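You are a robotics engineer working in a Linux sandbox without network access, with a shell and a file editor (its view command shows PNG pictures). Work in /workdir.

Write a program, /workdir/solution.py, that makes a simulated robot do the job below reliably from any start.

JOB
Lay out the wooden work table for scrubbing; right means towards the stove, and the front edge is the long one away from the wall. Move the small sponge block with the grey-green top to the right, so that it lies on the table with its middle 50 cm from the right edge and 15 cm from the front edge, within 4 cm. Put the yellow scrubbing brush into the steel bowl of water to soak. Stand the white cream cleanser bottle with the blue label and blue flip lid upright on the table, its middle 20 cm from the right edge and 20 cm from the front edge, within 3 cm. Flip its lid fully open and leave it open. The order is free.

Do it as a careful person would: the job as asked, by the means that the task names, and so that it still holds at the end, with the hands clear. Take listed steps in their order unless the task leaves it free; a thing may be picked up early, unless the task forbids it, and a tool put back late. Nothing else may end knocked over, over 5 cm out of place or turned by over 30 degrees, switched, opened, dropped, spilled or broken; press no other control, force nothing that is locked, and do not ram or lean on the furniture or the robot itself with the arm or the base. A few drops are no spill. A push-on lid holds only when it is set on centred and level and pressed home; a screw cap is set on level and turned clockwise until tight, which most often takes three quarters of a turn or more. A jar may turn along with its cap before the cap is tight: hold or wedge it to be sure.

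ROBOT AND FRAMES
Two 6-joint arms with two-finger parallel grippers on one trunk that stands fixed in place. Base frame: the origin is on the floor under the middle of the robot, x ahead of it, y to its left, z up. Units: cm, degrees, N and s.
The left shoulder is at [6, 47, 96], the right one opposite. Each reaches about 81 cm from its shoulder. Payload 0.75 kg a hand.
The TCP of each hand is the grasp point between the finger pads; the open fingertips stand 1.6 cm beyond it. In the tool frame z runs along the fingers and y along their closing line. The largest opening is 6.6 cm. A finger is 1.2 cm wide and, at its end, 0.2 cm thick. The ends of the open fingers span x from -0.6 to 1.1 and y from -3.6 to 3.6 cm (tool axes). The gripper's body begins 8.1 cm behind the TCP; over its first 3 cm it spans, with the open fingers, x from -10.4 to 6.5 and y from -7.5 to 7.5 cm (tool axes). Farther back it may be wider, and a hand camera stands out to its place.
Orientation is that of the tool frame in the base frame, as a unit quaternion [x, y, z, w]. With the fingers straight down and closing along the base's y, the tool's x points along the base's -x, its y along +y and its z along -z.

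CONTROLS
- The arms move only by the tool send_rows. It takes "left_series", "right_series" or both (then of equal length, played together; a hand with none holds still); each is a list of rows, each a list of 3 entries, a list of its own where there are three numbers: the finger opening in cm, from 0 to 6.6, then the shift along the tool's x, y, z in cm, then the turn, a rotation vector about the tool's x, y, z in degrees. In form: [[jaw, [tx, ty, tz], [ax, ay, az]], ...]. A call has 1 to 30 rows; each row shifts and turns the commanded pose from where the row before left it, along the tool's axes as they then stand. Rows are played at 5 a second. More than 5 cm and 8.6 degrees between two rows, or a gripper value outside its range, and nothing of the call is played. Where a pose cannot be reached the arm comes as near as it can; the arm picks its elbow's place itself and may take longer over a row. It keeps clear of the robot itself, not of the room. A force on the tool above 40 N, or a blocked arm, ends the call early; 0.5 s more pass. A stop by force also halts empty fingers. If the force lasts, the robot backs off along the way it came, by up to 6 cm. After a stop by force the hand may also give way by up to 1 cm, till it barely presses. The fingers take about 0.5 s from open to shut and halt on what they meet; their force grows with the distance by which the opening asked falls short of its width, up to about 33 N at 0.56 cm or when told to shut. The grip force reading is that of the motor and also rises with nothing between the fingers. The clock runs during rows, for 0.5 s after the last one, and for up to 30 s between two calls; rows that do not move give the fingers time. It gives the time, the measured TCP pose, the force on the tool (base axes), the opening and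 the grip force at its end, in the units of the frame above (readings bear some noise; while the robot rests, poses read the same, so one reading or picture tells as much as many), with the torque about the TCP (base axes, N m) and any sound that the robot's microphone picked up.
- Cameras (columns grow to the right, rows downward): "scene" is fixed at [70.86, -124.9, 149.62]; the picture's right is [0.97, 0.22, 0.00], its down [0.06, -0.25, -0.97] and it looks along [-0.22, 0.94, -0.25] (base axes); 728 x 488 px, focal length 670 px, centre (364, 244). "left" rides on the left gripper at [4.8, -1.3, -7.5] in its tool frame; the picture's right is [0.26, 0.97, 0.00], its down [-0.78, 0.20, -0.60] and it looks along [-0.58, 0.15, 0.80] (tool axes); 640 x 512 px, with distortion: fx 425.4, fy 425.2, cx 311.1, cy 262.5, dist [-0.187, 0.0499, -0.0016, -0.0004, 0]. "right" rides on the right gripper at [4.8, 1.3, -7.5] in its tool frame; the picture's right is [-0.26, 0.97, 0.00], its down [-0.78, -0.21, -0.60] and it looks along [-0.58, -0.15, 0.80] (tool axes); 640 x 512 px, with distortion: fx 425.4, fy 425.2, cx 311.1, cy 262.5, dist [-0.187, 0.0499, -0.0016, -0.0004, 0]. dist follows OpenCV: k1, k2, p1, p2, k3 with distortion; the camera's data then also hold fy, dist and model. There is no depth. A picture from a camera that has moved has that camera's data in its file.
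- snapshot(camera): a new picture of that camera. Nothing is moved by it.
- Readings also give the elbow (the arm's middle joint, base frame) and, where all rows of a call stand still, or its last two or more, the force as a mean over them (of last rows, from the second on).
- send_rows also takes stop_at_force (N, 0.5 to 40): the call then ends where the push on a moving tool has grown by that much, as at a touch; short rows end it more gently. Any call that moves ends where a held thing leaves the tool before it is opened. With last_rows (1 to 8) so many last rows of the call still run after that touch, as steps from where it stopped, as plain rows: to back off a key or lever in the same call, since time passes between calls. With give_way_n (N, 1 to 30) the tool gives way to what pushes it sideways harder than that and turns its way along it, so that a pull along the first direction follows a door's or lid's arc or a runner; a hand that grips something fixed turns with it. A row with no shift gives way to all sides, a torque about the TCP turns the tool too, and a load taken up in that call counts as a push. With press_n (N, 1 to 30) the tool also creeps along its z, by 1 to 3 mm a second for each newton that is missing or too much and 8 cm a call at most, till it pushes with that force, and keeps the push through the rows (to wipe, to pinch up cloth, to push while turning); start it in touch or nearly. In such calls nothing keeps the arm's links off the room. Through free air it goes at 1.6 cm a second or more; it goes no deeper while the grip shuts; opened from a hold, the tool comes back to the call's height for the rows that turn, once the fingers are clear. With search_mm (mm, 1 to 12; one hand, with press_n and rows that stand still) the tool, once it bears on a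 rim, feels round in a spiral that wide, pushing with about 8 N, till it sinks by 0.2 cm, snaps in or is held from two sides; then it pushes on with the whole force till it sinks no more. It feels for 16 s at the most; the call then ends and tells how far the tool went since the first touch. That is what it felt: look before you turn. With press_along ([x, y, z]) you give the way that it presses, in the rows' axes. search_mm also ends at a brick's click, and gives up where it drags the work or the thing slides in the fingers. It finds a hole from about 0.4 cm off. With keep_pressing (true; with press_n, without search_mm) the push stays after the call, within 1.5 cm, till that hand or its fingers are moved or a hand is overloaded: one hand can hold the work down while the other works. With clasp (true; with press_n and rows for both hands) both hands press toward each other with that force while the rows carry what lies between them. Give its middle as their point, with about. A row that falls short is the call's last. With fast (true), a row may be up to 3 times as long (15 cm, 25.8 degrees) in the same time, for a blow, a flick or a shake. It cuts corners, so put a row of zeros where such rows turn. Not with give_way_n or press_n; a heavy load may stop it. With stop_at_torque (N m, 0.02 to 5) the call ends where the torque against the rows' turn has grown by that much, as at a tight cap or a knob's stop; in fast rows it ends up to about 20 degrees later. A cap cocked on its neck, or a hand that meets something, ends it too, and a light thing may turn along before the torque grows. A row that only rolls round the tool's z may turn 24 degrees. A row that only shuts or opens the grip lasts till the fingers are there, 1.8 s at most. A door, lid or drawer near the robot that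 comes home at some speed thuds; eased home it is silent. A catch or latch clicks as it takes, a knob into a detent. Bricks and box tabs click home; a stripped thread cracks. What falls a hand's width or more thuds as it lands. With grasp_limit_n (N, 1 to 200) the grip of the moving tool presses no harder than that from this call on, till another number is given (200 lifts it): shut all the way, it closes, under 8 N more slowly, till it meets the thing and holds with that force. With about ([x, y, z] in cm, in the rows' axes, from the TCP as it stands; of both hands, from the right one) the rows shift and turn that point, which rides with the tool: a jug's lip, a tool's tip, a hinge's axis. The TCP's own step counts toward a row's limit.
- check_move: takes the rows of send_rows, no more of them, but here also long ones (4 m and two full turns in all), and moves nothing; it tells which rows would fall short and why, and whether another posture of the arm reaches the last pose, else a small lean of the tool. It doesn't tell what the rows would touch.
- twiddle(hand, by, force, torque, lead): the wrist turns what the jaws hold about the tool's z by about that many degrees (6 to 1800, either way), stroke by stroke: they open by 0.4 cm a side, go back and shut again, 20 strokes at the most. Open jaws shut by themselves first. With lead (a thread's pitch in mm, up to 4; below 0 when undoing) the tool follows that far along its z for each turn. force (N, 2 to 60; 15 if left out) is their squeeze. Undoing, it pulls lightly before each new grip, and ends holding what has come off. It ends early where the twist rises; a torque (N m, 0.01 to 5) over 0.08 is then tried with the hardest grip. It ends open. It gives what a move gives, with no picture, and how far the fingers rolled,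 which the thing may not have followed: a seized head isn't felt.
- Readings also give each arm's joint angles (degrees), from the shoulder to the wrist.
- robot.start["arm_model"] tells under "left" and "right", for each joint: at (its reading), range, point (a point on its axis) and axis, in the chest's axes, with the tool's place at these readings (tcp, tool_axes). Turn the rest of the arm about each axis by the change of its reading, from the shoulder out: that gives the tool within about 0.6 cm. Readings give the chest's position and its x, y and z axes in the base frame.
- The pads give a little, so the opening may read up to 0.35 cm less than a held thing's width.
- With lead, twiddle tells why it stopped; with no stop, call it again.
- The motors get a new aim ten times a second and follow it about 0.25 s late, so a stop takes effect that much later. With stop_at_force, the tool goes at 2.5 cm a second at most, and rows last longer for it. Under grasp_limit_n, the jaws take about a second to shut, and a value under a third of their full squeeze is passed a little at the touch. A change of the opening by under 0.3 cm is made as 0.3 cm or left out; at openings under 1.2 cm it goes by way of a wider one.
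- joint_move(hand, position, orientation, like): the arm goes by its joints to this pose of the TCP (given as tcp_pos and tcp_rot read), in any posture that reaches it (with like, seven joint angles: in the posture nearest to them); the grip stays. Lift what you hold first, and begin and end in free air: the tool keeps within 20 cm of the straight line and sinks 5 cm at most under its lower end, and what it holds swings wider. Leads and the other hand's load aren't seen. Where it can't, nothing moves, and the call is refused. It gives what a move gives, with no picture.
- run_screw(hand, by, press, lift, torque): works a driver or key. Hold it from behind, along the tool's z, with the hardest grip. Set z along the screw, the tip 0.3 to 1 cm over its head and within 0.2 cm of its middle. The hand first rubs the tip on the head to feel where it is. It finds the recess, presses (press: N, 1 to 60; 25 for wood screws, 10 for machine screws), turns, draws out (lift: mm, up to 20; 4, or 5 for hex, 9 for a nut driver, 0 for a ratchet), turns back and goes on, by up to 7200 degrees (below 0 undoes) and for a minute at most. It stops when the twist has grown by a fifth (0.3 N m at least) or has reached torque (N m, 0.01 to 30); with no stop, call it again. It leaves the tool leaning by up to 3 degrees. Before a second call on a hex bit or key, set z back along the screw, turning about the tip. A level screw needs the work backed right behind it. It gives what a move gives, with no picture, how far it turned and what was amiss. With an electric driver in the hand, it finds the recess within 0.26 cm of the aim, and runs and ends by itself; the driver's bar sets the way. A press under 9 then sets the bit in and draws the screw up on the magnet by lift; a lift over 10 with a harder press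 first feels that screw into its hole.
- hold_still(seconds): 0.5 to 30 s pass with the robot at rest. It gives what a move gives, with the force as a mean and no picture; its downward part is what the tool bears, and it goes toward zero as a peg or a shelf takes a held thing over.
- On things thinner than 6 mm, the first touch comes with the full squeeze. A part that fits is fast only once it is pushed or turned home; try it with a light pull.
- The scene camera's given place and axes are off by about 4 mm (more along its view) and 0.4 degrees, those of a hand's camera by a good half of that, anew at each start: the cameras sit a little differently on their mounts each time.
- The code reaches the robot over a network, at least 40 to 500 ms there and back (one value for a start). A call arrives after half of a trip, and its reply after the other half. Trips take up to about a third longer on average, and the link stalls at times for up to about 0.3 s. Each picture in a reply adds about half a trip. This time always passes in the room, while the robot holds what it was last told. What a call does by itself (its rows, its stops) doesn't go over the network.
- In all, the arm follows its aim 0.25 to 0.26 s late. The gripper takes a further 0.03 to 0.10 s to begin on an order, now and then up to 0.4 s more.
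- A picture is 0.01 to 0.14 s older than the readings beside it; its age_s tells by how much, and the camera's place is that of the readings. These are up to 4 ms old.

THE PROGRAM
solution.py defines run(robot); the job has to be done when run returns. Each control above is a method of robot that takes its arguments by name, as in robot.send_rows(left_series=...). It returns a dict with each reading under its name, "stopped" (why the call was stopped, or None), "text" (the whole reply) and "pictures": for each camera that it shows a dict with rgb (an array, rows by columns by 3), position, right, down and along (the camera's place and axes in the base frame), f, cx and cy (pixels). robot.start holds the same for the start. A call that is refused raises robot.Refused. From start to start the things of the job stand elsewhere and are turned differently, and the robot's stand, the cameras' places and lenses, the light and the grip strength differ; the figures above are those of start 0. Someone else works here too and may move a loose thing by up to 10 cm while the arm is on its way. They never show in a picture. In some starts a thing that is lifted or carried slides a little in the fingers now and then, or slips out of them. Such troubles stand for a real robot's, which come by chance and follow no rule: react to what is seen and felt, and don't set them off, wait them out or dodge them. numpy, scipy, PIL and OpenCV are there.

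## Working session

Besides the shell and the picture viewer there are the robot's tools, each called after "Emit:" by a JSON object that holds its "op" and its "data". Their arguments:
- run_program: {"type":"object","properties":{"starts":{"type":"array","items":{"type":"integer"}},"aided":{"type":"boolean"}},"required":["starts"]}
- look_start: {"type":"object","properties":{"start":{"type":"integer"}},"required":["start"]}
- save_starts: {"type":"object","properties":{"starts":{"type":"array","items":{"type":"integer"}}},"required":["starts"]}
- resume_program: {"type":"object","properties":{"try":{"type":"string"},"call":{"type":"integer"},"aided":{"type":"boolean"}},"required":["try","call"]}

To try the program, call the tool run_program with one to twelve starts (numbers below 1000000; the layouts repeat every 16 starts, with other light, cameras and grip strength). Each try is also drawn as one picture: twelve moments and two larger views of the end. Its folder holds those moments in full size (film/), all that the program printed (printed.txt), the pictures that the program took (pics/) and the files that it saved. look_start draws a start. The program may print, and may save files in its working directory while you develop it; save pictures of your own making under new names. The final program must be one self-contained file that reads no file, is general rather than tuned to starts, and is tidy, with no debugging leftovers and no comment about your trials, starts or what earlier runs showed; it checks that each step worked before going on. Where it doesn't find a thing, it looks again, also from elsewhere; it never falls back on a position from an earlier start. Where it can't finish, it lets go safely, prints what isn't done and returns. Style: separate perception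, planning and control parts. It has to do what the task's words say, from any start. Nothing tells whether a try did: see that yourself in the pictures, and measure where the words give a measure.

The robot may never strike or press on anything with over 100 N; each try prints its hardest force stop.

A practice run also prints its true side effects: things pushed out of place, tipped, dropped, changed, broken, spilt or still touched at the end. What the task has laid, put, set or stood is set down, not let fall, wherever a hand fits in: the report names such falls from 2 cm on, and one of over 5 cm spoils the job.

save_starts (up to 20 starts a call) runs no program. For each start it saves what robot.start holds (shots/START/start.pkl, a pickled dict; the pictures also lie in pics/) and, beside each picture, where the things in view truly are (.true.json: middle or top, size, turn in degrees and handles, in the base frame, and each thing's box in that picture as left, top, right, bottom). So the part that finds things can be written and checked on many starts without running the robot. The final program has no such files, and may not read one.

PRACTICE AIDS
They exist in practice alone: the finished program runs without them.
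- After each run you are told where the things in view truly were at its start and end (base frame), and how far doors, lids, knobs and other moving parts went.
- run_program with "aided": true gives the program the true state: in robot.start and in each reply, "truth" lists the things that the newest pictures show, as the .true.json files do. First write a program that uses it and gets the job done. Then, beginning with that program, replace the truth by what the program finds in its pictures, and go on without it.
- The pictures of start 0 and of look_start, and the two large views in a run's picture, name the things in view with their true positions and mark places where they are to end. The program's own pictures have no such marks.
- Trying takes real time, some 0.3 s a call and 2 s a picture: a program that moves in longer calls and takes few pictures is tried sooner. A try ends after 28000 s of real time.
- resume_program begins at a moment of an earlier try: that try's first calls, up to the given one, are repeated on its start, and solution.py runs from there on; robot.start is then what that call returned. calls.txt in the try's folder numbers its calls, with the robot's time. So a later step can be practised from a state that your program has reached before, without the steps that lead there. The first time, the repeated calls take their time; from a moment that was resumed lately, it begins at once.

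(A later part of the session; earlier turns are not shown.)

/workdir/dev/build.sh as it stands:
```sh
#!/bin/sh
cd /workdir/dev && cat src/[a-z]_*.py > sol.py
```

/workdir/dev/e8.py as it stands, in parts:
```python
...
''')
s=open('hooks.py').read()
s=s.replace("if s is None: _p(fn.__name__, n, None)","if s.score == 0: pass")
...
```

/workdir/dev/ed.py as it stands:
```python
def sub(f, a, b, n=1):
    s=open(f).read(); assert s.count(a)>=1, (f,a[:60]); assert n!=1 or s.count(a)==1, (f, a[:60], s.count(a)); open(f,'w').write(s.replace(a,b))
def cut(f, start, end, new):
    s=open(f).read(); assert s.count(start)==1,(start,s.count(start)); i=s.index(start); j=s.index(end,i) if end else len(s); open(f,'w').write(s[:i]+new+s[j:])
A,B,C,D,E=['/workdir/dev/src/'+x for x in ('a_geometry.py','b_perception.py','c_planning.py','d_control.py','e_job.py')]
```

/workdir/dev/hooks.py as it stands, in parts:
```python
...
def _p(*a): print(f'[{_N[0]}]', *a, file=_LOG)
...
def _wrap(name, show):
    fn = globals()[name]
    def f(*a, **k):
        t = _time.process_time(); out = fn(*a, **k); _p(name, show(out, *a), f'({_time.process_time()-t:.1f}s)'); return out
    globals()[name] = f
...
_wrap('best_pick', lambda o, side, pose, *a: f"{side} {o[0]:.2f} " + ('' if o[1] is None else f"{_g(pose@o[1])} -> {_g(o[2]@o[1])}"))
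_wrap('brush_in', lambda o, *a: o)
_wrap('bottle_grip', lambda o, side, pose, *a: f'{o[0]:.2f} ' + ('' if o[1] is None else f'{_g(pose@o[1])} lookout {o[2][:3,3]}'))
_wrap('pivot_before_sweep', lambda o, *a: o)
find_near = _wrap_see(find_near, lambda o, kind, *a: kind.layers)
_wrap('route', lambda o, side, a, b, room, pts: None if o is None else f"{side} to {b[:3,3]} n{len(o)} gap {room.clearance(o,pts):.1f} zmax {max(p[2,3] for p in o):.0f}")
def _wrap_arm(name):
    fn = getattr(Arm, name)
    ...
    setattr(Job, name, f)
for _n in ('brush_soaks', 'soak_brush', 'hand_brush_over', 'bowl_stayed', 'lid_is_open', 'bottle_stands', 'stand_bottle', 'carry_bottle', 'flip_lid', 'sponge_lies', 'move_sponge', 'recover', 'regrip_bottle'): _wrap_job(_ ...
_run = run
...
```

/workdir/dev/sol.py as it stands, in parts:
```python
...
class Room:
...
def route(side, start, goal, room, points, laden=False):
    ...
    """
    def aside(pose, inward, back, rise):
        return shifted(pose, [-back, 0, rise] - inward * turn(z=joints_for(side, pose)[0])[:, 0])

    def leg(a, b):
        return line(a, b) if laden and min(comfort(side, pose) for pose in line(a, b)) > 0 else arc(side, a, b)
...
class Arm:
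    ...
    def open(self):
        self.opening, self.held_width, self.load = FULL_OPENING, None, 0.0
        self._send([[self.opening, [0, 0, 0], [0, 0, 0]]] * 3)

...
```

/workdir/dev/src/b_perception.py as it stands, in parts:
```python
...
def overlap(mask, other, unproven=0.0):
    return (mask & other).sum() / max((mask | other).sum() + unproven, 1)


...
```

```bash
cd /workdir/dev; python - <<'EOF'
from ed import *
sub(C, '''    def aside(pose, inward, back, rise):
''', '''    def aside(pose, inward, back, rise):
        if laden:
            rise = max(min(start[2, 3], goal[2, 3]) + rise - pose[2, 3], 0)
''')
s=open('hooks.py').read()
s=s.replace("'hand_brush_over', 'bowl_stayed',","'hand_brush_over', 'dip_brush', 'bowl_stayed',")
s=s.replace("_wrap('brush_in', lambda o, *a: o)","_wrap('brush_in', lambda o, *a: o)\n_ov = overlap\ndef overlap(a, b, *u):\n    o = _ov(a, b, *u)\n    if not u: _p('same grip', round(o, 2))\n    return o")
s=s.replace("_wrap('route', lambda o, side, a, b, room, pts:","_wrap('route', lambda o, side, a, b, room, pts, *_:")
open('hooks.py','w').write(s)
EOF
./build.sh; OMP_NUM_THREADS=1 python t40.py | awk -F'|' '{print substr($1,1,6) $2 $3}' | sed -n '1,64p'
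```

```text
0 0 up n51 gap 4.0/4.5 zmax 117 comf 0.73 0.1s  n35 gap 3.2/4.3 zmax 117 comf 0.46 0.1s
1 0 up n51 gap 3.3/3.3 zmax 117 comf 0.67 0.1s  n30 gap 3.5/4.3 zmax 117 comf 0.51 0.1s
2 0 up n47 gap 4.0/4.5 zmax 122 comf 0.78 0.1s  n30 gap 4.3/4.3 zmax 122 comf 0.32 0.1s
3 0 up n53 gap 4.0/4.1 zmax 117 comf 1.00 0.1s  n35 gap 3.2/4.3 zmax 117 comf 0.46 0.1s
4 0 up n51 gap 4.0/4.5 zmax 117 comf 0.70 0.2s  n34 gap 3.2/4.3 zmax 117 comf 0.60 0.2s
5 0 up n57 gap 3.2/4.5 zmax 119 comf 0.46 0.4s  n21 gap 3.2/4.0 zmax 112 comf 1.00 0.1s
6 0 up n54 gap 4.0/4.5 zmax 112 comf 1.00 0.2s  n36 gap 3.0/4.3 zmax 116 comf 0.57 0.2s
7 0 up n54 gap 4.0/4.5 zmax 122 comf 0.70 0.1s  n32 gap 4.3/4.3 zmax 122 comf 0.78 0.2s
8 0 up n47 gap 4.0/4.5 zmax 122 comf 0.75 0.1s  n30 gap 4.3/4.3 zmax 122 comf 0.68 0.1s
9 0 up n71 gap 3.9/4.5 zmax 119 comf 0.67 0.4s  n8 gap 4.3/4.3 zmax 112 comf 0.67 0.0s
10 0 u n77 gap 4.0/4.5 zmax 117 comf 0.97 0.2s  n106 gap 4.3/4.3 zmax 124 comf 0.48 0.4s
11 0 u n52 gap 3.1/4.5 zmax 119 comf 0.47 0.4s  n12 gap 3.1/4.0 zmax 112 comf 1.00 0.0s
12 0 u n41 gap 4.0/4.5 zmax 117 comf 0.78 0.1s  n30 gap 3.5/4.3 zmax 117 comf 0.29 0.1s
13 0 u n48 gap 4.0/4.5 zmax 117 comf 0.99 0.1s  n34 gap 3.2/4.3 zmax 117 comf 0.55 0.1s
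14 0 u n54 gap 3.0/4.5 zmax 119 comf 0.35 0.3s  n15 gap 3.0/4.0 zmax 112 comf 1.00 0.0s
15 0 u n45 gap 3.9/3.9 zmax 112 comf 1.00 0.1s  n36 gap 3.0/4.3 zmax 116 comf 0.53 0.2s
0 1 up n50 gap 4.0/4.5 zmax 117 comf 0.81 0.1s  n35 gap 3.2/4.3 zmax 117 comf 0.61 0.1s
1 1 up n53 gap 4.0/4.5 zmax 122 comf 0.57 0.1s  n30 gap 4.3/4.3 zmax 122 comf 0.43 0.1s
2 1 up n55 gap 4.0/4.5 zmax 122 comf 0.61 0.1s  n30 gap 4.3/4.3 zmax 122 comf 0.40 0.1s
3 1 up n63 gap 4.0/4.5 zmax 117 comf 0.86 0.3s  n35 gap 3.2/4.3 zmax 117 comf 0.32 0.1s
4 1 up n55 gap 4.0/4.5 zmax 112 comf 0.71 0.2s  n36 gap 3.0/4.3 zmax 116 comf 0.66 0.2s
5 1 up n45 gap 2.4/3.8 zmax 112 comf 0.94 0.2s  n28 gap 2.4/4.3 zmax 116 comf 0.64 0.1s
6 1 up n52 gap 4.0/4.5 zmax 112 comf 1.00 0.1s  n36 gap 3.0/4.3 zmax 116 comf 0.41 0.1s
7 1 up n53 gap 4.0/4.5 zmax 122 comf 0.59 0.1s  n32 gap 4.3/4.3 zmax 122 comf 0.71 0.2s
8 1 up n46 gap 4.0/4.5 zmax 122 comf 0.65 0.1s  n30 gap 4.3/4.3 zmax 122 comf 0.38 0.2s
9 1 up n51 gap 3.4/3.4 zmax 122 comf 0.67 0.1s  n30 gap 4.3/4.3 zmax 122 comf 0.20 0.1s
10 1 u n79 gap 4.0/4.5 zmax 112 comf 0.91 0.3s  n90 gap 3.6/3.6 zmax 116 comf 0.54 0.2s
11 1 u n52 gap 3.1/4.5 zmax 119 comf 0.40 0.3s  n12 gap 3.1/4.0 zmax 112 comf 1.00 0.0s
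12 1 u n41 gap 4.0/4.5 zmax 117 comf 0.83 0.1s  n30 gap 3.5/4.3 zmax 117 comf 0.30 0.1s
13 1 u n47 gap 4.0/4.5 zmax 117 comf 1.00 0.1s  n30 gap 3.5/4.3 zmax 117 comf 0.22 0.1s
14 1 u n53 gap 3.1/4.5 zmax 119 comf 0.20 0.3s  n12 gap 3.1/4.0 zmax 112 comf 0.97 0.0s
15 1 u n48 gap 4.0/4.5 zmax 117 comf 0.90 0.1s  n35 gap 3.2/4.3 zmax 117 comf 0.60 0.1s
0 2 up n53 gap 3.9/3.9 zmax 117 comf 0.56 0.1s  n30 gap 3.5/4.3 zmax 117 comf 0.24 0.1s
1 2 up n54 gap 4.0/4.5 zmax 122 comf 0.65 0.1s  n30 gap 4.3/4.3 zmax 122 comf 0.64 0.1s
2 2 up n49 gap 3.3/3.3 zmax 122 comf 0.72 0.1s  n35 gap 3.9/4.3 zmax 122 comf 0.68 0.1s
3 2 no
4 2 up n49 gap 4.0/4.5 zmax 117 comf 0.78 0.1s  n30 gap 3.5/4.3 zmax 117 comf 0.51 0.1s
5 2 up n51 gap 3.1/4.5 zmax 119 comf 0.50 0.3s  n12 gap 3.1/4.0 zmax 112 comf 0.94 0.0s
6 2 up n53 gap 4.0/4.5 zmax 112 comf 1.00 0.2s  n36 gap 3.0/4.3 zmax 116 comf 0.21 0.2s
7 2 up n56 gap 4.0/4.5 zmax 122 comf 0.68 0.1s  n30 gap 4.3/4.3 zmax 122 comf 0.63 0.2s
8 2 up n48 gap 4.0/4.5 zmax 122 comf 0.66 0.1s  n30 gap 4.3/4.3 zmax 122 comf 0.55 0.1s
9 2 up n46 gap 4.0/4.5 zmax 122 comf 0.73 0.1s  n30 gap 4.3/4.3 zmax 122 comf 0.26 0.2s
10 2 n
11 2 u n35 gap 0.1/1.6 zmax 112 comf 0.58 0.1s  n34 gap 4.3/4.3 zmax 116 comf 0.70 0.2s
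12 2 u n38 gap 4.0/4.4 zmax 117 comf 0.88 0.1s  n34 gap 3.2/4.3 zmax 117 comf 0.41 0.1s
13 2 u n47 gap 4.0/4.0 zmax 112 comf 1.00 0.1s  n55 gap 4.3/4.3 zmax 124 comf 0.58 0.3s
14 2 u n45 gap 4.0/4.5 zmax 117 comf 0.61 0.1s  n30 gap 3.5/4.3 zmax 117 comf 0.58 0.1s
15 2 u n44 gap 3.6/3.6 zmax 112 comf 0.93 0.1s  n34 gap 3.1/4.3 zmax 116 comf 0.31 0.2s
0 3 up n50 gap 4.0/4.5 zmax 122 comf 0.58 0.1s  n35 gap 3.9/4.3 zmax 122 comf 0.70 0.2s
1 3 up n51 gap 4.0/4.5 zmax 122 comf 0.67 0.1s  n30 gap 4.3/4.3 zmax 122 comf 0.63 0.2s
2 3 up n73 gap 4.5/4.5 zmax 112 comf -0.28 0.2s  n37 gap 4.3/4.3 zmax 116 comf 0.41 0.2s
3 3 up n80 gap 4.0/4.5 zmax 112 comf 0.94 0.3s  n91 gap 3.5/3.5 zmax 116 comf 0.61 0.4s
4 3 up n41 gap 3.8/4.5 zmax 112 comf 1.00 0.1s  n36 gap 4.3/4.3 zmax 116 comf 0.50 0.2s
5 3 up n48 gap 4.0/4.5 zmax 122 comf 0.60 0.1s  n30 gap 4.3/4.3 zmax 122 comf 0.67 0.2s
6 3 up n47 gap 4.0/4.5 zmax 117 comf 1.00 0.1s  n34 gap 3.2/4.3 zmax 117 comf 0.65 0.2s
7 3 up n50 gap 4.0/4.5 zmax 122 comf 0.73 0.1s  n30 gap 4.3/4.3 zmax 122 comf 0.45 0.1s
8 3 up n47 gap 4.0/4.5 zmax 122 comf 0.68 0.1s  n30 gap 4.3/4.3 zmax 122 comf 0.50 0.2s
9 3 up n53 gap 3.5/3.5 zmax 122 comf 0.71 0.1s  n30 gap 4.3/4.3 zmax 122 comf 0.46 0.1s
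10 3 u n45 gap 4.0/4.0 zmax 112 comf 0.98 0.1s  n36 gap 3.1/4.3 zmax 116 comf 0.12 0.2s
11 3 u n54 gap 3.1/4.5 zmax 119 comf 0.53 0.3s  n15 gap 3.1/4.0 zmax 112 comf 0.94 0.0s
12 3 u n39 gap 4.0/4.5 zmax 122 comf 1.00 0.1s  n30 gap 4.3/4.3 zmax 122 comf 0.59 0.2s
13 3 u n49 gap 4.0/4.0 zmax 112 comf 1.00 0.1s  n55 gap 4.3/4.3 zmax 124 comf 0.62 0.2s
14 3 u n50 gap 3.1/4.5 zmax 119 comf 0.20 0.4s  n12 gap 3.1/4.0 zmax 112 comf 1.00 0.0s
15 3 u n46 gap 4.0/4.5 zmax 117 comf 0.81 0.1s  n30 gap 3.5/4.3 zmax 117 comf 0.47 0.1s
```

```bash
cd /workdir/dev; ls; wc -l src/*.py; cat mk.sh build.sh summ.sh; ls ../runs | tail -3
```

```text
__pycache__
an1.py
an2.py
build.sh
e1.py
e2.py
e3.py
e4.py
e5.py
e6.py
e7.py
e8.py
ed.py
exp_base.py
hack_bottle.py
hack_bottle2.py
hack_only_bottle.py
hack_side.py
hack_slip.py
hooks.py
mk.sh
mont.py
o0.txt
o1.txt
old
p0.py
rl.py
sol.py
src
summ.sh
t1.py
t10.py
t11.py
t12.py
t13.py
t14.py
t15.py
t16.py
t17.py
t18.py
t30.py
t31.py
t32.py
t33.py
t34.py
t35.py
t36.py
t37.py
t38.py
t39.py
t40.py
t9.py
tb.py
tbg.py
tpeek.py
tplan.py
util.py
xb.py
xflip.py
xflip2.py
xflip3.py
  205 src/a_geometry.py
  361 src/b_perception.py
  276 src/c_planning.py
  155 src/d_control.py
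  463 src/e_job.py
 1460 total
#!/bin/sh
cd /workdir/dev && ./build.sh && cat sol.py hooks.py > ../solution.py
#!/bin/sh
cd /workdir/dev && cat src/[a-z]_*.py > sol.py
#!/bin/bash
cd /workdir/runs
for d in $1_*; do echo "$d flips: $(grep -c push_up $d/log.txt) carries: $(grep -c '== carry_bottle' $d/log.txt) sponge: $(grep -c '== move_sponge' $d/log.txt) brush: $(grep -c '== soak_brush' $d/log.txt) | $(grep 'bottle_stands \(True\|False \[\)' $d/log.txt | sed 's/.*bottle_stands//' | tr '\n' ' ') | $(grep SOUND $d/log.txt | cut -c1-60 | tr '\n' ' ')"; done
grep -H -A1 TROUBLE $1_*/log.txt | cut -c1-170
052_start82
052_start83
052_start89
```

```bash
cd /workdir/dev; cat src/e_job.py
```

```text
# ======================================================================================
# The job
# ======================================================================================

# Goals in the frame of the table's front right corner: from the front edge, from the right edge.
SPONGE_GOAL, BOTTLE_GOAL = frame([15, 50, 0]), frame([20, 20, 0])
OVERVIEW = frame([6.2, 3.8, 43.7], facing(36, 41, 169))  # in that frame: shows the corner and the bottle's goal
GRAIN_HEADING = 87.9  # of the table top's grain, in that frame
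FLIP_SPOT = np.array([44.0, -3.0, TABLE_HEIGHT])  # where both hands reach the bottle with ease
BOTTLE_WEIGHT = 6.0
SOAKING_HEIGHT, OVER_RIM = 3.3, 10.0  # where the brush rests in the bowl, and how far above that it clears the rim
SWING = 5.5  # how much lower the brush hangs if it swings down between the fingers
BRUSH_PITCHES, SPONGE_PITCHES = (90, 75, 60, 50, 42), (90, 75, 62)  # how steeply the fingers may point down
SURE, LIKELY, POSSIBLE = 0.7, 0.5, 0.25  # scores of sightings
ATTEMPTS = 5

HOME = {"left": frame([30, 47, 116], facing(0, 90)), "right": frame([30, -47, 116], facing(0, 90))}
VIEWPOINTS = {"left": [frame([44, 30, 130], facing(-25, 35, -165)), frame([36, 46, 126], facing(0, 50, -165)),
                       frame([30, 18, 130], facing(-55, 38, -165))],
              "right": [frame([38, -22, 130], facing(38, 35, 165)), frame([28, -20, 128], facing(60, 42, 165)),
                        frame([34, -45, 127], facing(47, 33, -160))]}


class Thing:
    def __init__(self, side, *kinds):
        self.side = side  # the hand that looks for it first
        self.kinds, self.kind = kinds, kinds[0]  # the ways in which it may be found, and the one in which it was
        self.pose = None  # where it was last seen or put; None while it is in a hand
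        self.sure = False  # whether it can be taken to be there still
        self.done = False  # whether a look has shown it as the job wants it

    @property
    def place(self):
        return self.pose[:3, 3]

    def seek_in(self, view):
        """Take on the best sighting in a view if it is a sure one. Gives the place where it may be, or None."""
        found = [(detect(view, kind), kind) for kind in self.kinds]
        sighting, kind = max(found, key=lambda pair: pair[0].score)
        self.sure = sighting.score > SURE
        if self.sure:
            self.kind, self.pose = kind, sighting.pose
        return sighting.pose[:3, 3] if sighting.score > POSSIBLE else None


class Job:
    def __init__(self, robot):
        self.left, self.right = Arm(robot, "left"), Arm(robot, "right")
        self.arms = {"left": self.left, "right": self.right}
        self.brush = Thing("right", brush_kind(0), brush_kind(106), brush_kind(-106))
        self.bottle = Thing("right", bottle_kind(0))
        self.bowl, self.sponge = Thing("left", BOWL), Thing("left", SPONGE)
        self.things = (self.brush, self.bottle, self.bowl, self.sponge)
        self.troubles = (Trouble, robot.Refused)
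        self.grain = View(robot.start["pictures"]["scene"]).grain()
        self.heading = heading_of(self.grain) - GRAIN_HEADING
        self.tints = {}
        self.corner = None
        self.doubted_bowl = None  # where the bowl was thought to be when a look past the brush didn't bear that out
        self.lid_open = False
        self.bottle_miss = None  # from its goal to where it stands, if that has just been measured

    # ---- looking ---------------------------------------------------------------------

    def look(self, arm, close=False):
        """A view from a hand. Close to a thing, the hand's skew is taken over from the view before."""
        view = View(arm.picture(), self.tints.get(arm.side), arm.pose, arm.width)
        if close:
            view.set_skew(arm.skew)
            view.doubt = 1.0
        else:
            view.align_with_grain(self.grain, turn(z=joints_for(arm.side, arm.pose)[0])[:, 1])
            arm.skew, self.tints[arm.side] = view.skew, view.tint
        return view

    def search(self, needed, others=()):
        """Look from one viewpoint after another for things that aren't known."""
        for own_hand, index, arm in itertools.product((True, False), range(3), self.arms.values()):
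            wanted = [thing for thing in dict.fromkeys((needed, *others))
                      if not thing.sure and not thing.done and (thing.side == arm.side) == own_hand]
            if wanted and arm.held_width is None:
                self.travel(arm, VIEWPOINTS[arm.side][index])
                view = self.look(arm)
                for thing, place in [(thing, thing.seek_in(view)) for thing in wanted]:
                    if place is not None and (len(thing.kinds) > 1 or not thing.sure):
                        self.look_closer(arm, thing, place)
        if not needed.sure:
            raise Trouble(f"the {needed.kind.name} is not in sight")

    def look_closer(self, arm, thing, place):
        """From afar a thing may be half hidden, and it can't be told which way up it lies."""
        pose = overhead(arm.side, place, self.room())
        if pose is not None:
            self.travel(arm, pose)
            thing.seek_in(self.look(arm))

    def confirm(self, arm, thing, view, kind=None):
        """Measure a thing anew, near where it is thought to be."""
        sighting = find_near(view, kind or thing.kind, thing.pose)
        if sighting.score < LIKELY or apart(sighting.pose, thing.pose) > 5:
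            raise Trouble(f"the {thing.kind.name} is not where it was")
        thing.pose, arm.skew = sighting.pose, sighting.skew

    def refine(self, arm, thing):
        """From close by only part of a thing shows: a fair match bears out its pose, and a good one corrects it."""
        sighting = fit(self.look(arm, close=True), thing.kind, thing.pose, CLOSE, 1.5)
        if sighting.score < POSSIBLE or apart(sighting.pose, thing.pose) > 2.5:
            raise Trouble(f"the {thing.kind.name} has moved")
        if sighting.score > SURE:
            thing.pose, arm.skew = sighting.pose, sighting.skew

    def table_corner(self):
        """The table's front right corner: found from afar, then measured from close by."""
        arm = self.right
        for x, y in ((38, -26), (44, -36), (36, -16)):
            if self.corner is None:
                self.travel(arm, frame([x, y, 119], facing(-95, 90)))
                rough = find_corner(self.look(arm), self.heading)
                if rough is not None:
                    self.travel(arm, rough @ frame([6, 6, 15], facing(-95, 90)))
                    fine = find_corner(self.look(arm, close=True), self.heading)
                    self.corner = fine if fine is not None and apart(fine, rough) < 4 else None
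        if self.corner is None:
            raise Trouble("the table's corner is not in sight")
        return self.corner

    # ---- moving ----------------------------------------------------------------------

    def room(self, without=None):
        return Room([apply(thing.pose, thing.kind.solid) for thing in self.things
                     if thing.pose is not None and thing is not without])

    def travel(self, arm, goal, cargo=np.zeros((0, 3))):
        """Swing a hand, with the points of what it carries, to a pose."""
        path = route(arm.side, arm.pose, goal, self.room(), np.r_[HAND_POINTS, cargo], laden=len(cargo) > 0)
        if path is None:
            raise Trouble("there is no clear way")
        arm.follow(path, 2.0 if len(cargo) else 4.0)
        arm.settle(goal, 1.2)

    def park(self, arm):
        if separation(arm.pose, HOME[arm.side])[0] > 3:
            self.travel(arm, HOME[arm.side])

    def close_in(self, arm, thing, grip, lookout, gap):
        """Bring the open fingers to a gap short of their grip, measuring the thing anew at each stage."""
        self.park(self.right if arm is self.left else self.left)
        thing.pose = on_table(*thing.place[:2], heading_of(thing.pose[:, 0]))
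        self.travel(arm, thing.pose @ grip @ lookout)
        self.confirm(arm, thing, self.look(arm))
        arm.move(thing.pose @ grip @ frame([0, 0, -gap]), 2.0, 0.5)
        self.refine(arm, thing)
        arm.move(thing.pose @ grip @ frame([0, 0, -gap]), 1.0, 0.4)

    def lift(self, arm, thing, force, widths):
        thing.pose, thing.sure = None, False
        arm.close(force, widths)
        arm.move(shifted(arm.tool, 2.8 * UP), 1.0, 0.6)

    def set_down(self, arm, thing, grip, goal, free=2.0):
        """Come down from above a goal, by feel over the last stretch, till the thing rests, and let go."""
        arm.move(shifted(goal @ grip, free * UP), 1.2, 0.7)
        arm.lower((goal @ grip)[2, 3] - 0.8)
        arm.open()
        thing.pose, thing.sure = goal, True
        arm.back_off(7)

    def put(self, arm, thing, grip, goal):
        """Carry a thing low over the table to a goal, and set it down there."""
        self.travel(arm, arm.reading_for(shifted(goal @ grip, 2.8 * UP)), held(thing.kind, grip))
        self.set_down(arm, thing, grip, goal)

    def let_go(self, arm):
        """Put down what a hand holds, and draw the hand back."""
        with suppress(*self.troubles):
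            if arm.held_width is not None:
                arm.lower(arm.grip_height - 0.8)
        with suppress(*self.troubles):
            if arm.opening < FULL_OPENING:
                arm.open()
            if arm.pose[2, 3] < TABLE_HEIGHT + 24:
                arm.back_off(9)

    def recover(self):
        """Get both hands clear. Nothing is taken to be where it was."""
        for thing in self.things:
            thing.sure = False
        for arm in self.arms.values():
            self.let_go(arm)
        for arm in self.arms.values():
            if arm.astray:  # the other hand may have been in its way
                self.let_go(arm)

    # ---- the brush -------------------------------------------------------------------

    def brush_soaks(self):
        self.search(self.bowl, (self.sponge,))
        self.travel(self.left, over_bowl(self.bowl.pose))
        view = self.look(self.left)
        self.confirm(self.left, self.bowl, view)
        return brush_in(view, self.bowl.pose)

    def soak_brush(self):
        arm, brush, bowl = self.left, self.brush, self.bowl
        self.search(brush, self.things)
        if apart(brush.pose, bowl.pose) < 9:
            raise Trouble("the brush is at the bowl, but doesn't show inside it")
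        room = self.room(brush)
        grips = grips_on(brush.kind, BRUSH_PITCHES)  # a leaning grip would cant it, and it would roll over in the bowl
        goals = [(worth, frame(bowl.place + (SOAKING_HEIGHT + short) * UP, turn(z=heading)))
                 for worth, short in ((1.0, 0.0), (0.3, 2.0)) for heading in range(0, 360, 12)]
        options = placings("left", grips, goals, OVER_RIM, room)
        spots = handover_spots(self.table_corner(), brush.kind, options, room)
        if best_pick("left", brush.pose, options, room)[0] < 0.55 * best_of(spots)[0]:
            self.hand_brush_over(spots, room)
        _, grip, goal = best_pick("left", brush.pose, options, room)
        if grip is None:
            raise Trouble("the left hand can't take the brush to the bowl")
        self.dip_brush(grip, self.take_brush(arm, grip), goal)

    def take_brush(self, arm, grip):
        self.close_in(arm, self.brush, grip, LOOKOUT, 4.5)
        origin = self.brush.pose
        arm.move(origin @ grip, 1.0, 0.5)
        self.lift(arm, self.brush, 33, (1.5, 4.6))
        return origin

    def hand_brush_over(self, spots, room):
        """The hand that can do it best puts the brush where the left one can take it well."""
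        grips = grips_on(self.brush.kind, BRUSH_PITCHES, (0, -12, 12, -24, 24))
        picks = {side: best_pick(side, self.brush.pose, placings(side, grips, spots, 2.8, room), room)
                 for side in self.arms}
        side = max(picks, key=lambda side: picks[side][0])
        _, grip, spot = picks[side]
        if grip is not None:
            self.take_brush(self.arms[side], grip)
            self.put(self.arms[side], self.brush, grip, spot)

    def dip_brush(self, grip, origin, goal):
        """Carry the lifted brush to the bowl, so high that it would clear all if it swung down, and lay it in.

        A look on the way tells whether it has swung down, and whether the bowl is still there.
        """
        def look_past():
            view = self.look(arm, close=True)
            brush_seen = view.masks["yellow"]
            view.hide([apply(arm.tool, held(brush.kind, grip))], "yellow")
            return view, brush_seen

        arm, brush = self.left, self.brush
        above, cargo = shifted(goal @ grip, OVER_RIM * UP), with_swing(held(brush.kind, grip))
        view, as_gripped = look_past()
        peek = peeking("left", view, arm.tool, above, self.bowl.pose, self.room(), np.r_[HAND_POINTS, cargo])
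        arm.move(shifted(arm.tool, SWING * UP), 1.5, 1.0)
        self.travel(arm, arm.reading_for(peek), cargo)
        view, as_carried = look_past()
        swung = overlap(as_gripped, as_carried) < 0.7
        if not swung and not self.bowl_stayed(view):
            self.put(arm, brush, grip, origin)
            raise Trouble("the bowl is not where it was")
        self.travel(arm, arm.reading_for(above), cargo)
        self.set_down(arm, brush, grip, goal, 2.0 + swung * SWING)
        brush.sure = False

    def bowl_stayed(self, view):
        """Little of the rim shows past the brush, so a doubt is dropped once a clear look has refuted it."""
        if self.doubted_bowl is not None and apart(self.doubted_bowl, self.bowl.pose) < 2:
            return True
        view.doubt = 2.0
        sighting = find_near(view, BOWL, self.bowl.pose)
        if sighting.score > POSSIBLE and apart(sighting.pose, self.bowl.pose) < 3.2:
            return True
        self.doubted_bowl = self.bowl.pose
        return False

    # ---- the bottle ------------------------------------------------------------------

    def bottle_stands(self):
        """Its distance from the table's edges is measured within one picture, where the arm's errors cancel."""
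        self.bottle_miss = None
        self.search(self.bottle)
        if not self.lid_open or apart(self.bottle.pose, self.table_corner() @ BOTTLE_GOAL) > 7:
            return False
        self.travel(self.right, self.corner @ OVERVIEW)
        view = self.look(self.right)
        self.confirm(self.right, self.bottle, view, BOTTLE_BODY)
        view.set_skew(self.right.skew)
        corner = find_corner(view, self.heading)
        if corner is not None and apart(corner, self.corner) < 4:
            self.corner = corner
        self.bottle_miss = self.bottle.place - (self.corner @ BOTTLE_GOAL)[:3, 3]
        return np.linalg.norm(self.bottle_miss[:2]) < 2.1

    def stand_bottle(self):
        arm, bottle = self.right, self.bottle
        self.search(bottle, self.things)
        goal, room = (self.table_corner() @ BOTTLE_GOAL)[:3, 3], self.room(bottle)
        _, grip, lookout = bottle_grip("right", bottle.pose, room)
        if grip is None:
            raise Trouble("the right hand can't get at the bottle")
        self.close_in(arm, bottle, grip, lookout, 6.5)
        arm.move(bottle.pose @ grip, 1.0, 0.4)
        self.grip_bottle()
        if self.bottle_miss is not None:
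            goal = arm.pose[:3, 3] - self.bottle_miss
        if not self.lid_open:
            self.carry_bottle(FLIP_SPOT, 3.0)
            self.flip_lid()
        self.carry_bottle(goal, 0.8)
        arm.open()
        arm.back_off(9)

    def grip_bottle(self):
        self.right.close(33, (4.0, 5.2))
        self.right.rest()

    def regrip_bottle(self, pose):
        """Let the standing bottle right itself, and take it anew."""
        self.right.open()
        self.right.settle(pose, 0.3)
        self.grip_bottle()

    def carry_bottle(self, place, tolerance):
        """Take the held bottle, just clear of the table, to a place, and stand it there."""
        arm, bottle = self.right, self.bottle
        for _ in range(2):
            if apart(arm.pose, frame(place)) < tolerance:
                return
            askew = heading_of(bottle.pose[:, 0]) - heading_of(arm.pose[:, 2])
            cargo = apply(np.linalg.inv(arm.pose) @ on_table(*arm.pose[:2, 3]), oval(1, 4, 4))
            if self.room(bottle).clearance(sweep("right", arm.pose, place)[0], np.r_[HAND_POINTS, cargo]) < 0.5:
                raise Trouble("something is in the bottle's way")
            pivot = pivot_before_sweep("right", arm.pose, place)
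            if pivot:
                arm.follow([swivel(arm.pose[:3, 3], angle) @ arm.pose for angle in np.linspace(0, pivot, 12)], 1.0)
            up = lifted("right", arm.pose, arm.grip_height + 2.8 - arm.pose[2, 3])
            arm.rest(BOTTLE_WEIGHT)
            arm.follow(line(arm.pose, up), 0.7)
            arm.settle(up, 0.6)
            risen = arm.pose[2, 3] - arm.grip_height + 0.4
            level_path, _ = sweep("right", lifted("right", arm.pose, -risen), place)
            path = [lifted("right", pose, risen) for pose in level_path]
            arm.follow(path, 1.2)
            arm.settle(path[-1], 0.5)
            arm.follow([lifted("right", arm.pose, -0.8)], 0.5)
            arm.lower(arm.grip_height - 1.0, partial(lifted, "right"))
            slid = arm.pose[2, 3] - arm.grip_height
            if slid > 0.8 and not self.lid_open:  # fingers so high up would be in the flip's way
                self.regrip_bottle(shifted(arm.pose, -slid * UP))
            arm.grip_height = arm.pose[2, 3]
            bottle.pose = on_table(*arm.pose[:2, 3], heading_of(arm.pose[:, 2]) + askew)

    def flip_lid(self):
        """With the bottle held, one finger of the left hand rises under the tab and wipes the lid over."""
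        def at(across, height, back=0.0):
            return flip_pose(self.bottle.pose, heading, across, height, back)

        def stroke(points):
            poses = [arm.reading_for(at(*point)) for point in points]
            arm.follow([pose for a, b in zip(poses, poses[1:]) for pose in line(a, b)], 0.5)
            return poses[-1][2, 3]

        arm, upright, rise = self.left, self.right.pose, np.array(FLIP_RISE)
        opposite = heading_of(self.right.tool[:3, 2]) - 180
        heading = np.clip(-85, opposite - 18, opposite + 18)
        self.travel(arm, at(*rise[0], 9))
        arm.skew = np.eye(3)
        for _ in range(3):
            if self.lid_is_open():
                break
            arm.move(at(*rise[0], 4.5), 1.5, 0.4)
            if self.lid_is_open():
                arm.back_off(5)
                break
            arm.move(at(*rise[0]), 1.0, 0.3)
            if arm.push_up(stroke(rise)):
                stroke(FLIP_WIPE)
                arm.move(at(4.0, 27.5), 1.0, 1.0)
                rise[:2, 1] -= 0.5  # should it have missed the tab, the next stroke begins lower
                rise[1:, 0] += 0.2  # and leans in harder
            else:
                arm.move(at(*rise[0]), 1.0, 1.0)
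                rise[:2, 1] += 0.4  # should it have caught under the collar, the next one begins higher
            arm.back_off(9)
            arm.move(at(*rise[0], 9), 2.0, 1.0)
            self.regrip_bottle(upright)
        else:
            self.lid_is_open()
        self.park(arm)
        if not self.lid_open:
            raise Trouble("the lid doesn't come open")

    def lid_is_open(self):
        """Measure the held bottle's cap and its lid from the left hand."""
        view = self.look(self.left, close=True)
        view.doubt = 2.5
        sighting, angle = read_cap(view, self.bottle.pose)
        if sighting.score < LIKELY:
            raise Trouble("the cap is not in sight")
        pads = self.right.tool[:3, 1] * np.sign(self.right.tool[:3, 1] @ sighting.pose[:3, 0])
        cap = frame(apply(sighting.pose, [0, 0, 20]), turn(z=heading_of(pads)))
        self.bottle.kind, self.bottle.pose, self.left.skew = bottle_kind(angle), shifted(cap, -20 * UP), sighting.skew
        self.bottle.kinds = (self.bottle.kind,)
        self.lid_open = angle >= 140 and sighting.score > SURE
        return self.lid_open

    # ---- the sponge ------------------------------------------------------------------

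    def sponge_lies(self):
        self.search(self.sponge)
        goal = self.table_corner() @ SPONGE_GOAL
        if apart(self.sponge.pose, goal) > 6:
            return False
        self.travel(self.left, frame(goal[:3, 3] + 2.2 * UP, facing(-45, 75)) @ LOOKOUT)
        self.confirm(self.left, self.sponge, self.look(self.left))
        return apart(self.sponge.pose, goal) < 2.6

    def move_sponge(self):
        arm, sponge = self.left, self.sponge
        self.search(sponge, self.things)
        room, place = self.room(sponge), (self.table_corner() @ SPONGE_GOAL)[:2, 3]
        grips = grips_on(SPONGE, SPONGE_PITCHES)
        goals = sponge_goals(place, heading_of(sponge.pose[:, 0]), room)
        _, grip, goal = best_pick("left", sponge.pose, placings("left", grips, goals, 2.8, room), room)
        if grip is None:
            raise Trouble("the left hand can't take the sponge")
        self.close_in(arm, sponge, grip, LOOKOUT, 4.0)
        for pose in sidling("left", sponge.pose @ grip, room):
            arm.move(pose, 0.8, 0.5)
        self.lift(arm, sponge, 6, (3.0, 6.2))
        self.put(arm, sponge, grip, goal)

    # ---- all of it -------------------------------------------------------------------

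    def achieve(self, thing, is_done, act):
        """Act, and act again after any trouble, till a look shows that a step is done."""
        thing.done = False
        for attempts_left in range(ATTEMPTS, -1, -1):
            try:
                thing.done = is_done()
                if thing.done or not attempts_left:
                    return
                act()
            except self.troubles as trouble:
                print(f"{thing.kind.name}: {trouble}")
                self.recover()

    def work(self):
        """Do the steps, then go over them once more. Gives what is left undone."""
        steps = {"the brush is not in the bowl": (self.brush, self.brush_soaks, self.soak_brush),
                 "the bottle does not stand open in its place": (self.bottle, self.bottle_stands, self.stand_bottle),
                 "the sponge is not in its place": (self.sponge, self.sponge_lies, self.move_sponge)}
        for step in 2 * list(steps.values()):
            self.achieve(*step)
        for arm in self.arms.values():
            with suppress(*self.troubles):
                self.park(arm)
        return [words for words, (thing, _, _) in steps.items() if not thing.done]


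def run(robot):
    undone = Job(robot).work()
    print("Not done: " + "; ".join(undone) if undone else "The table is laid out.")
```

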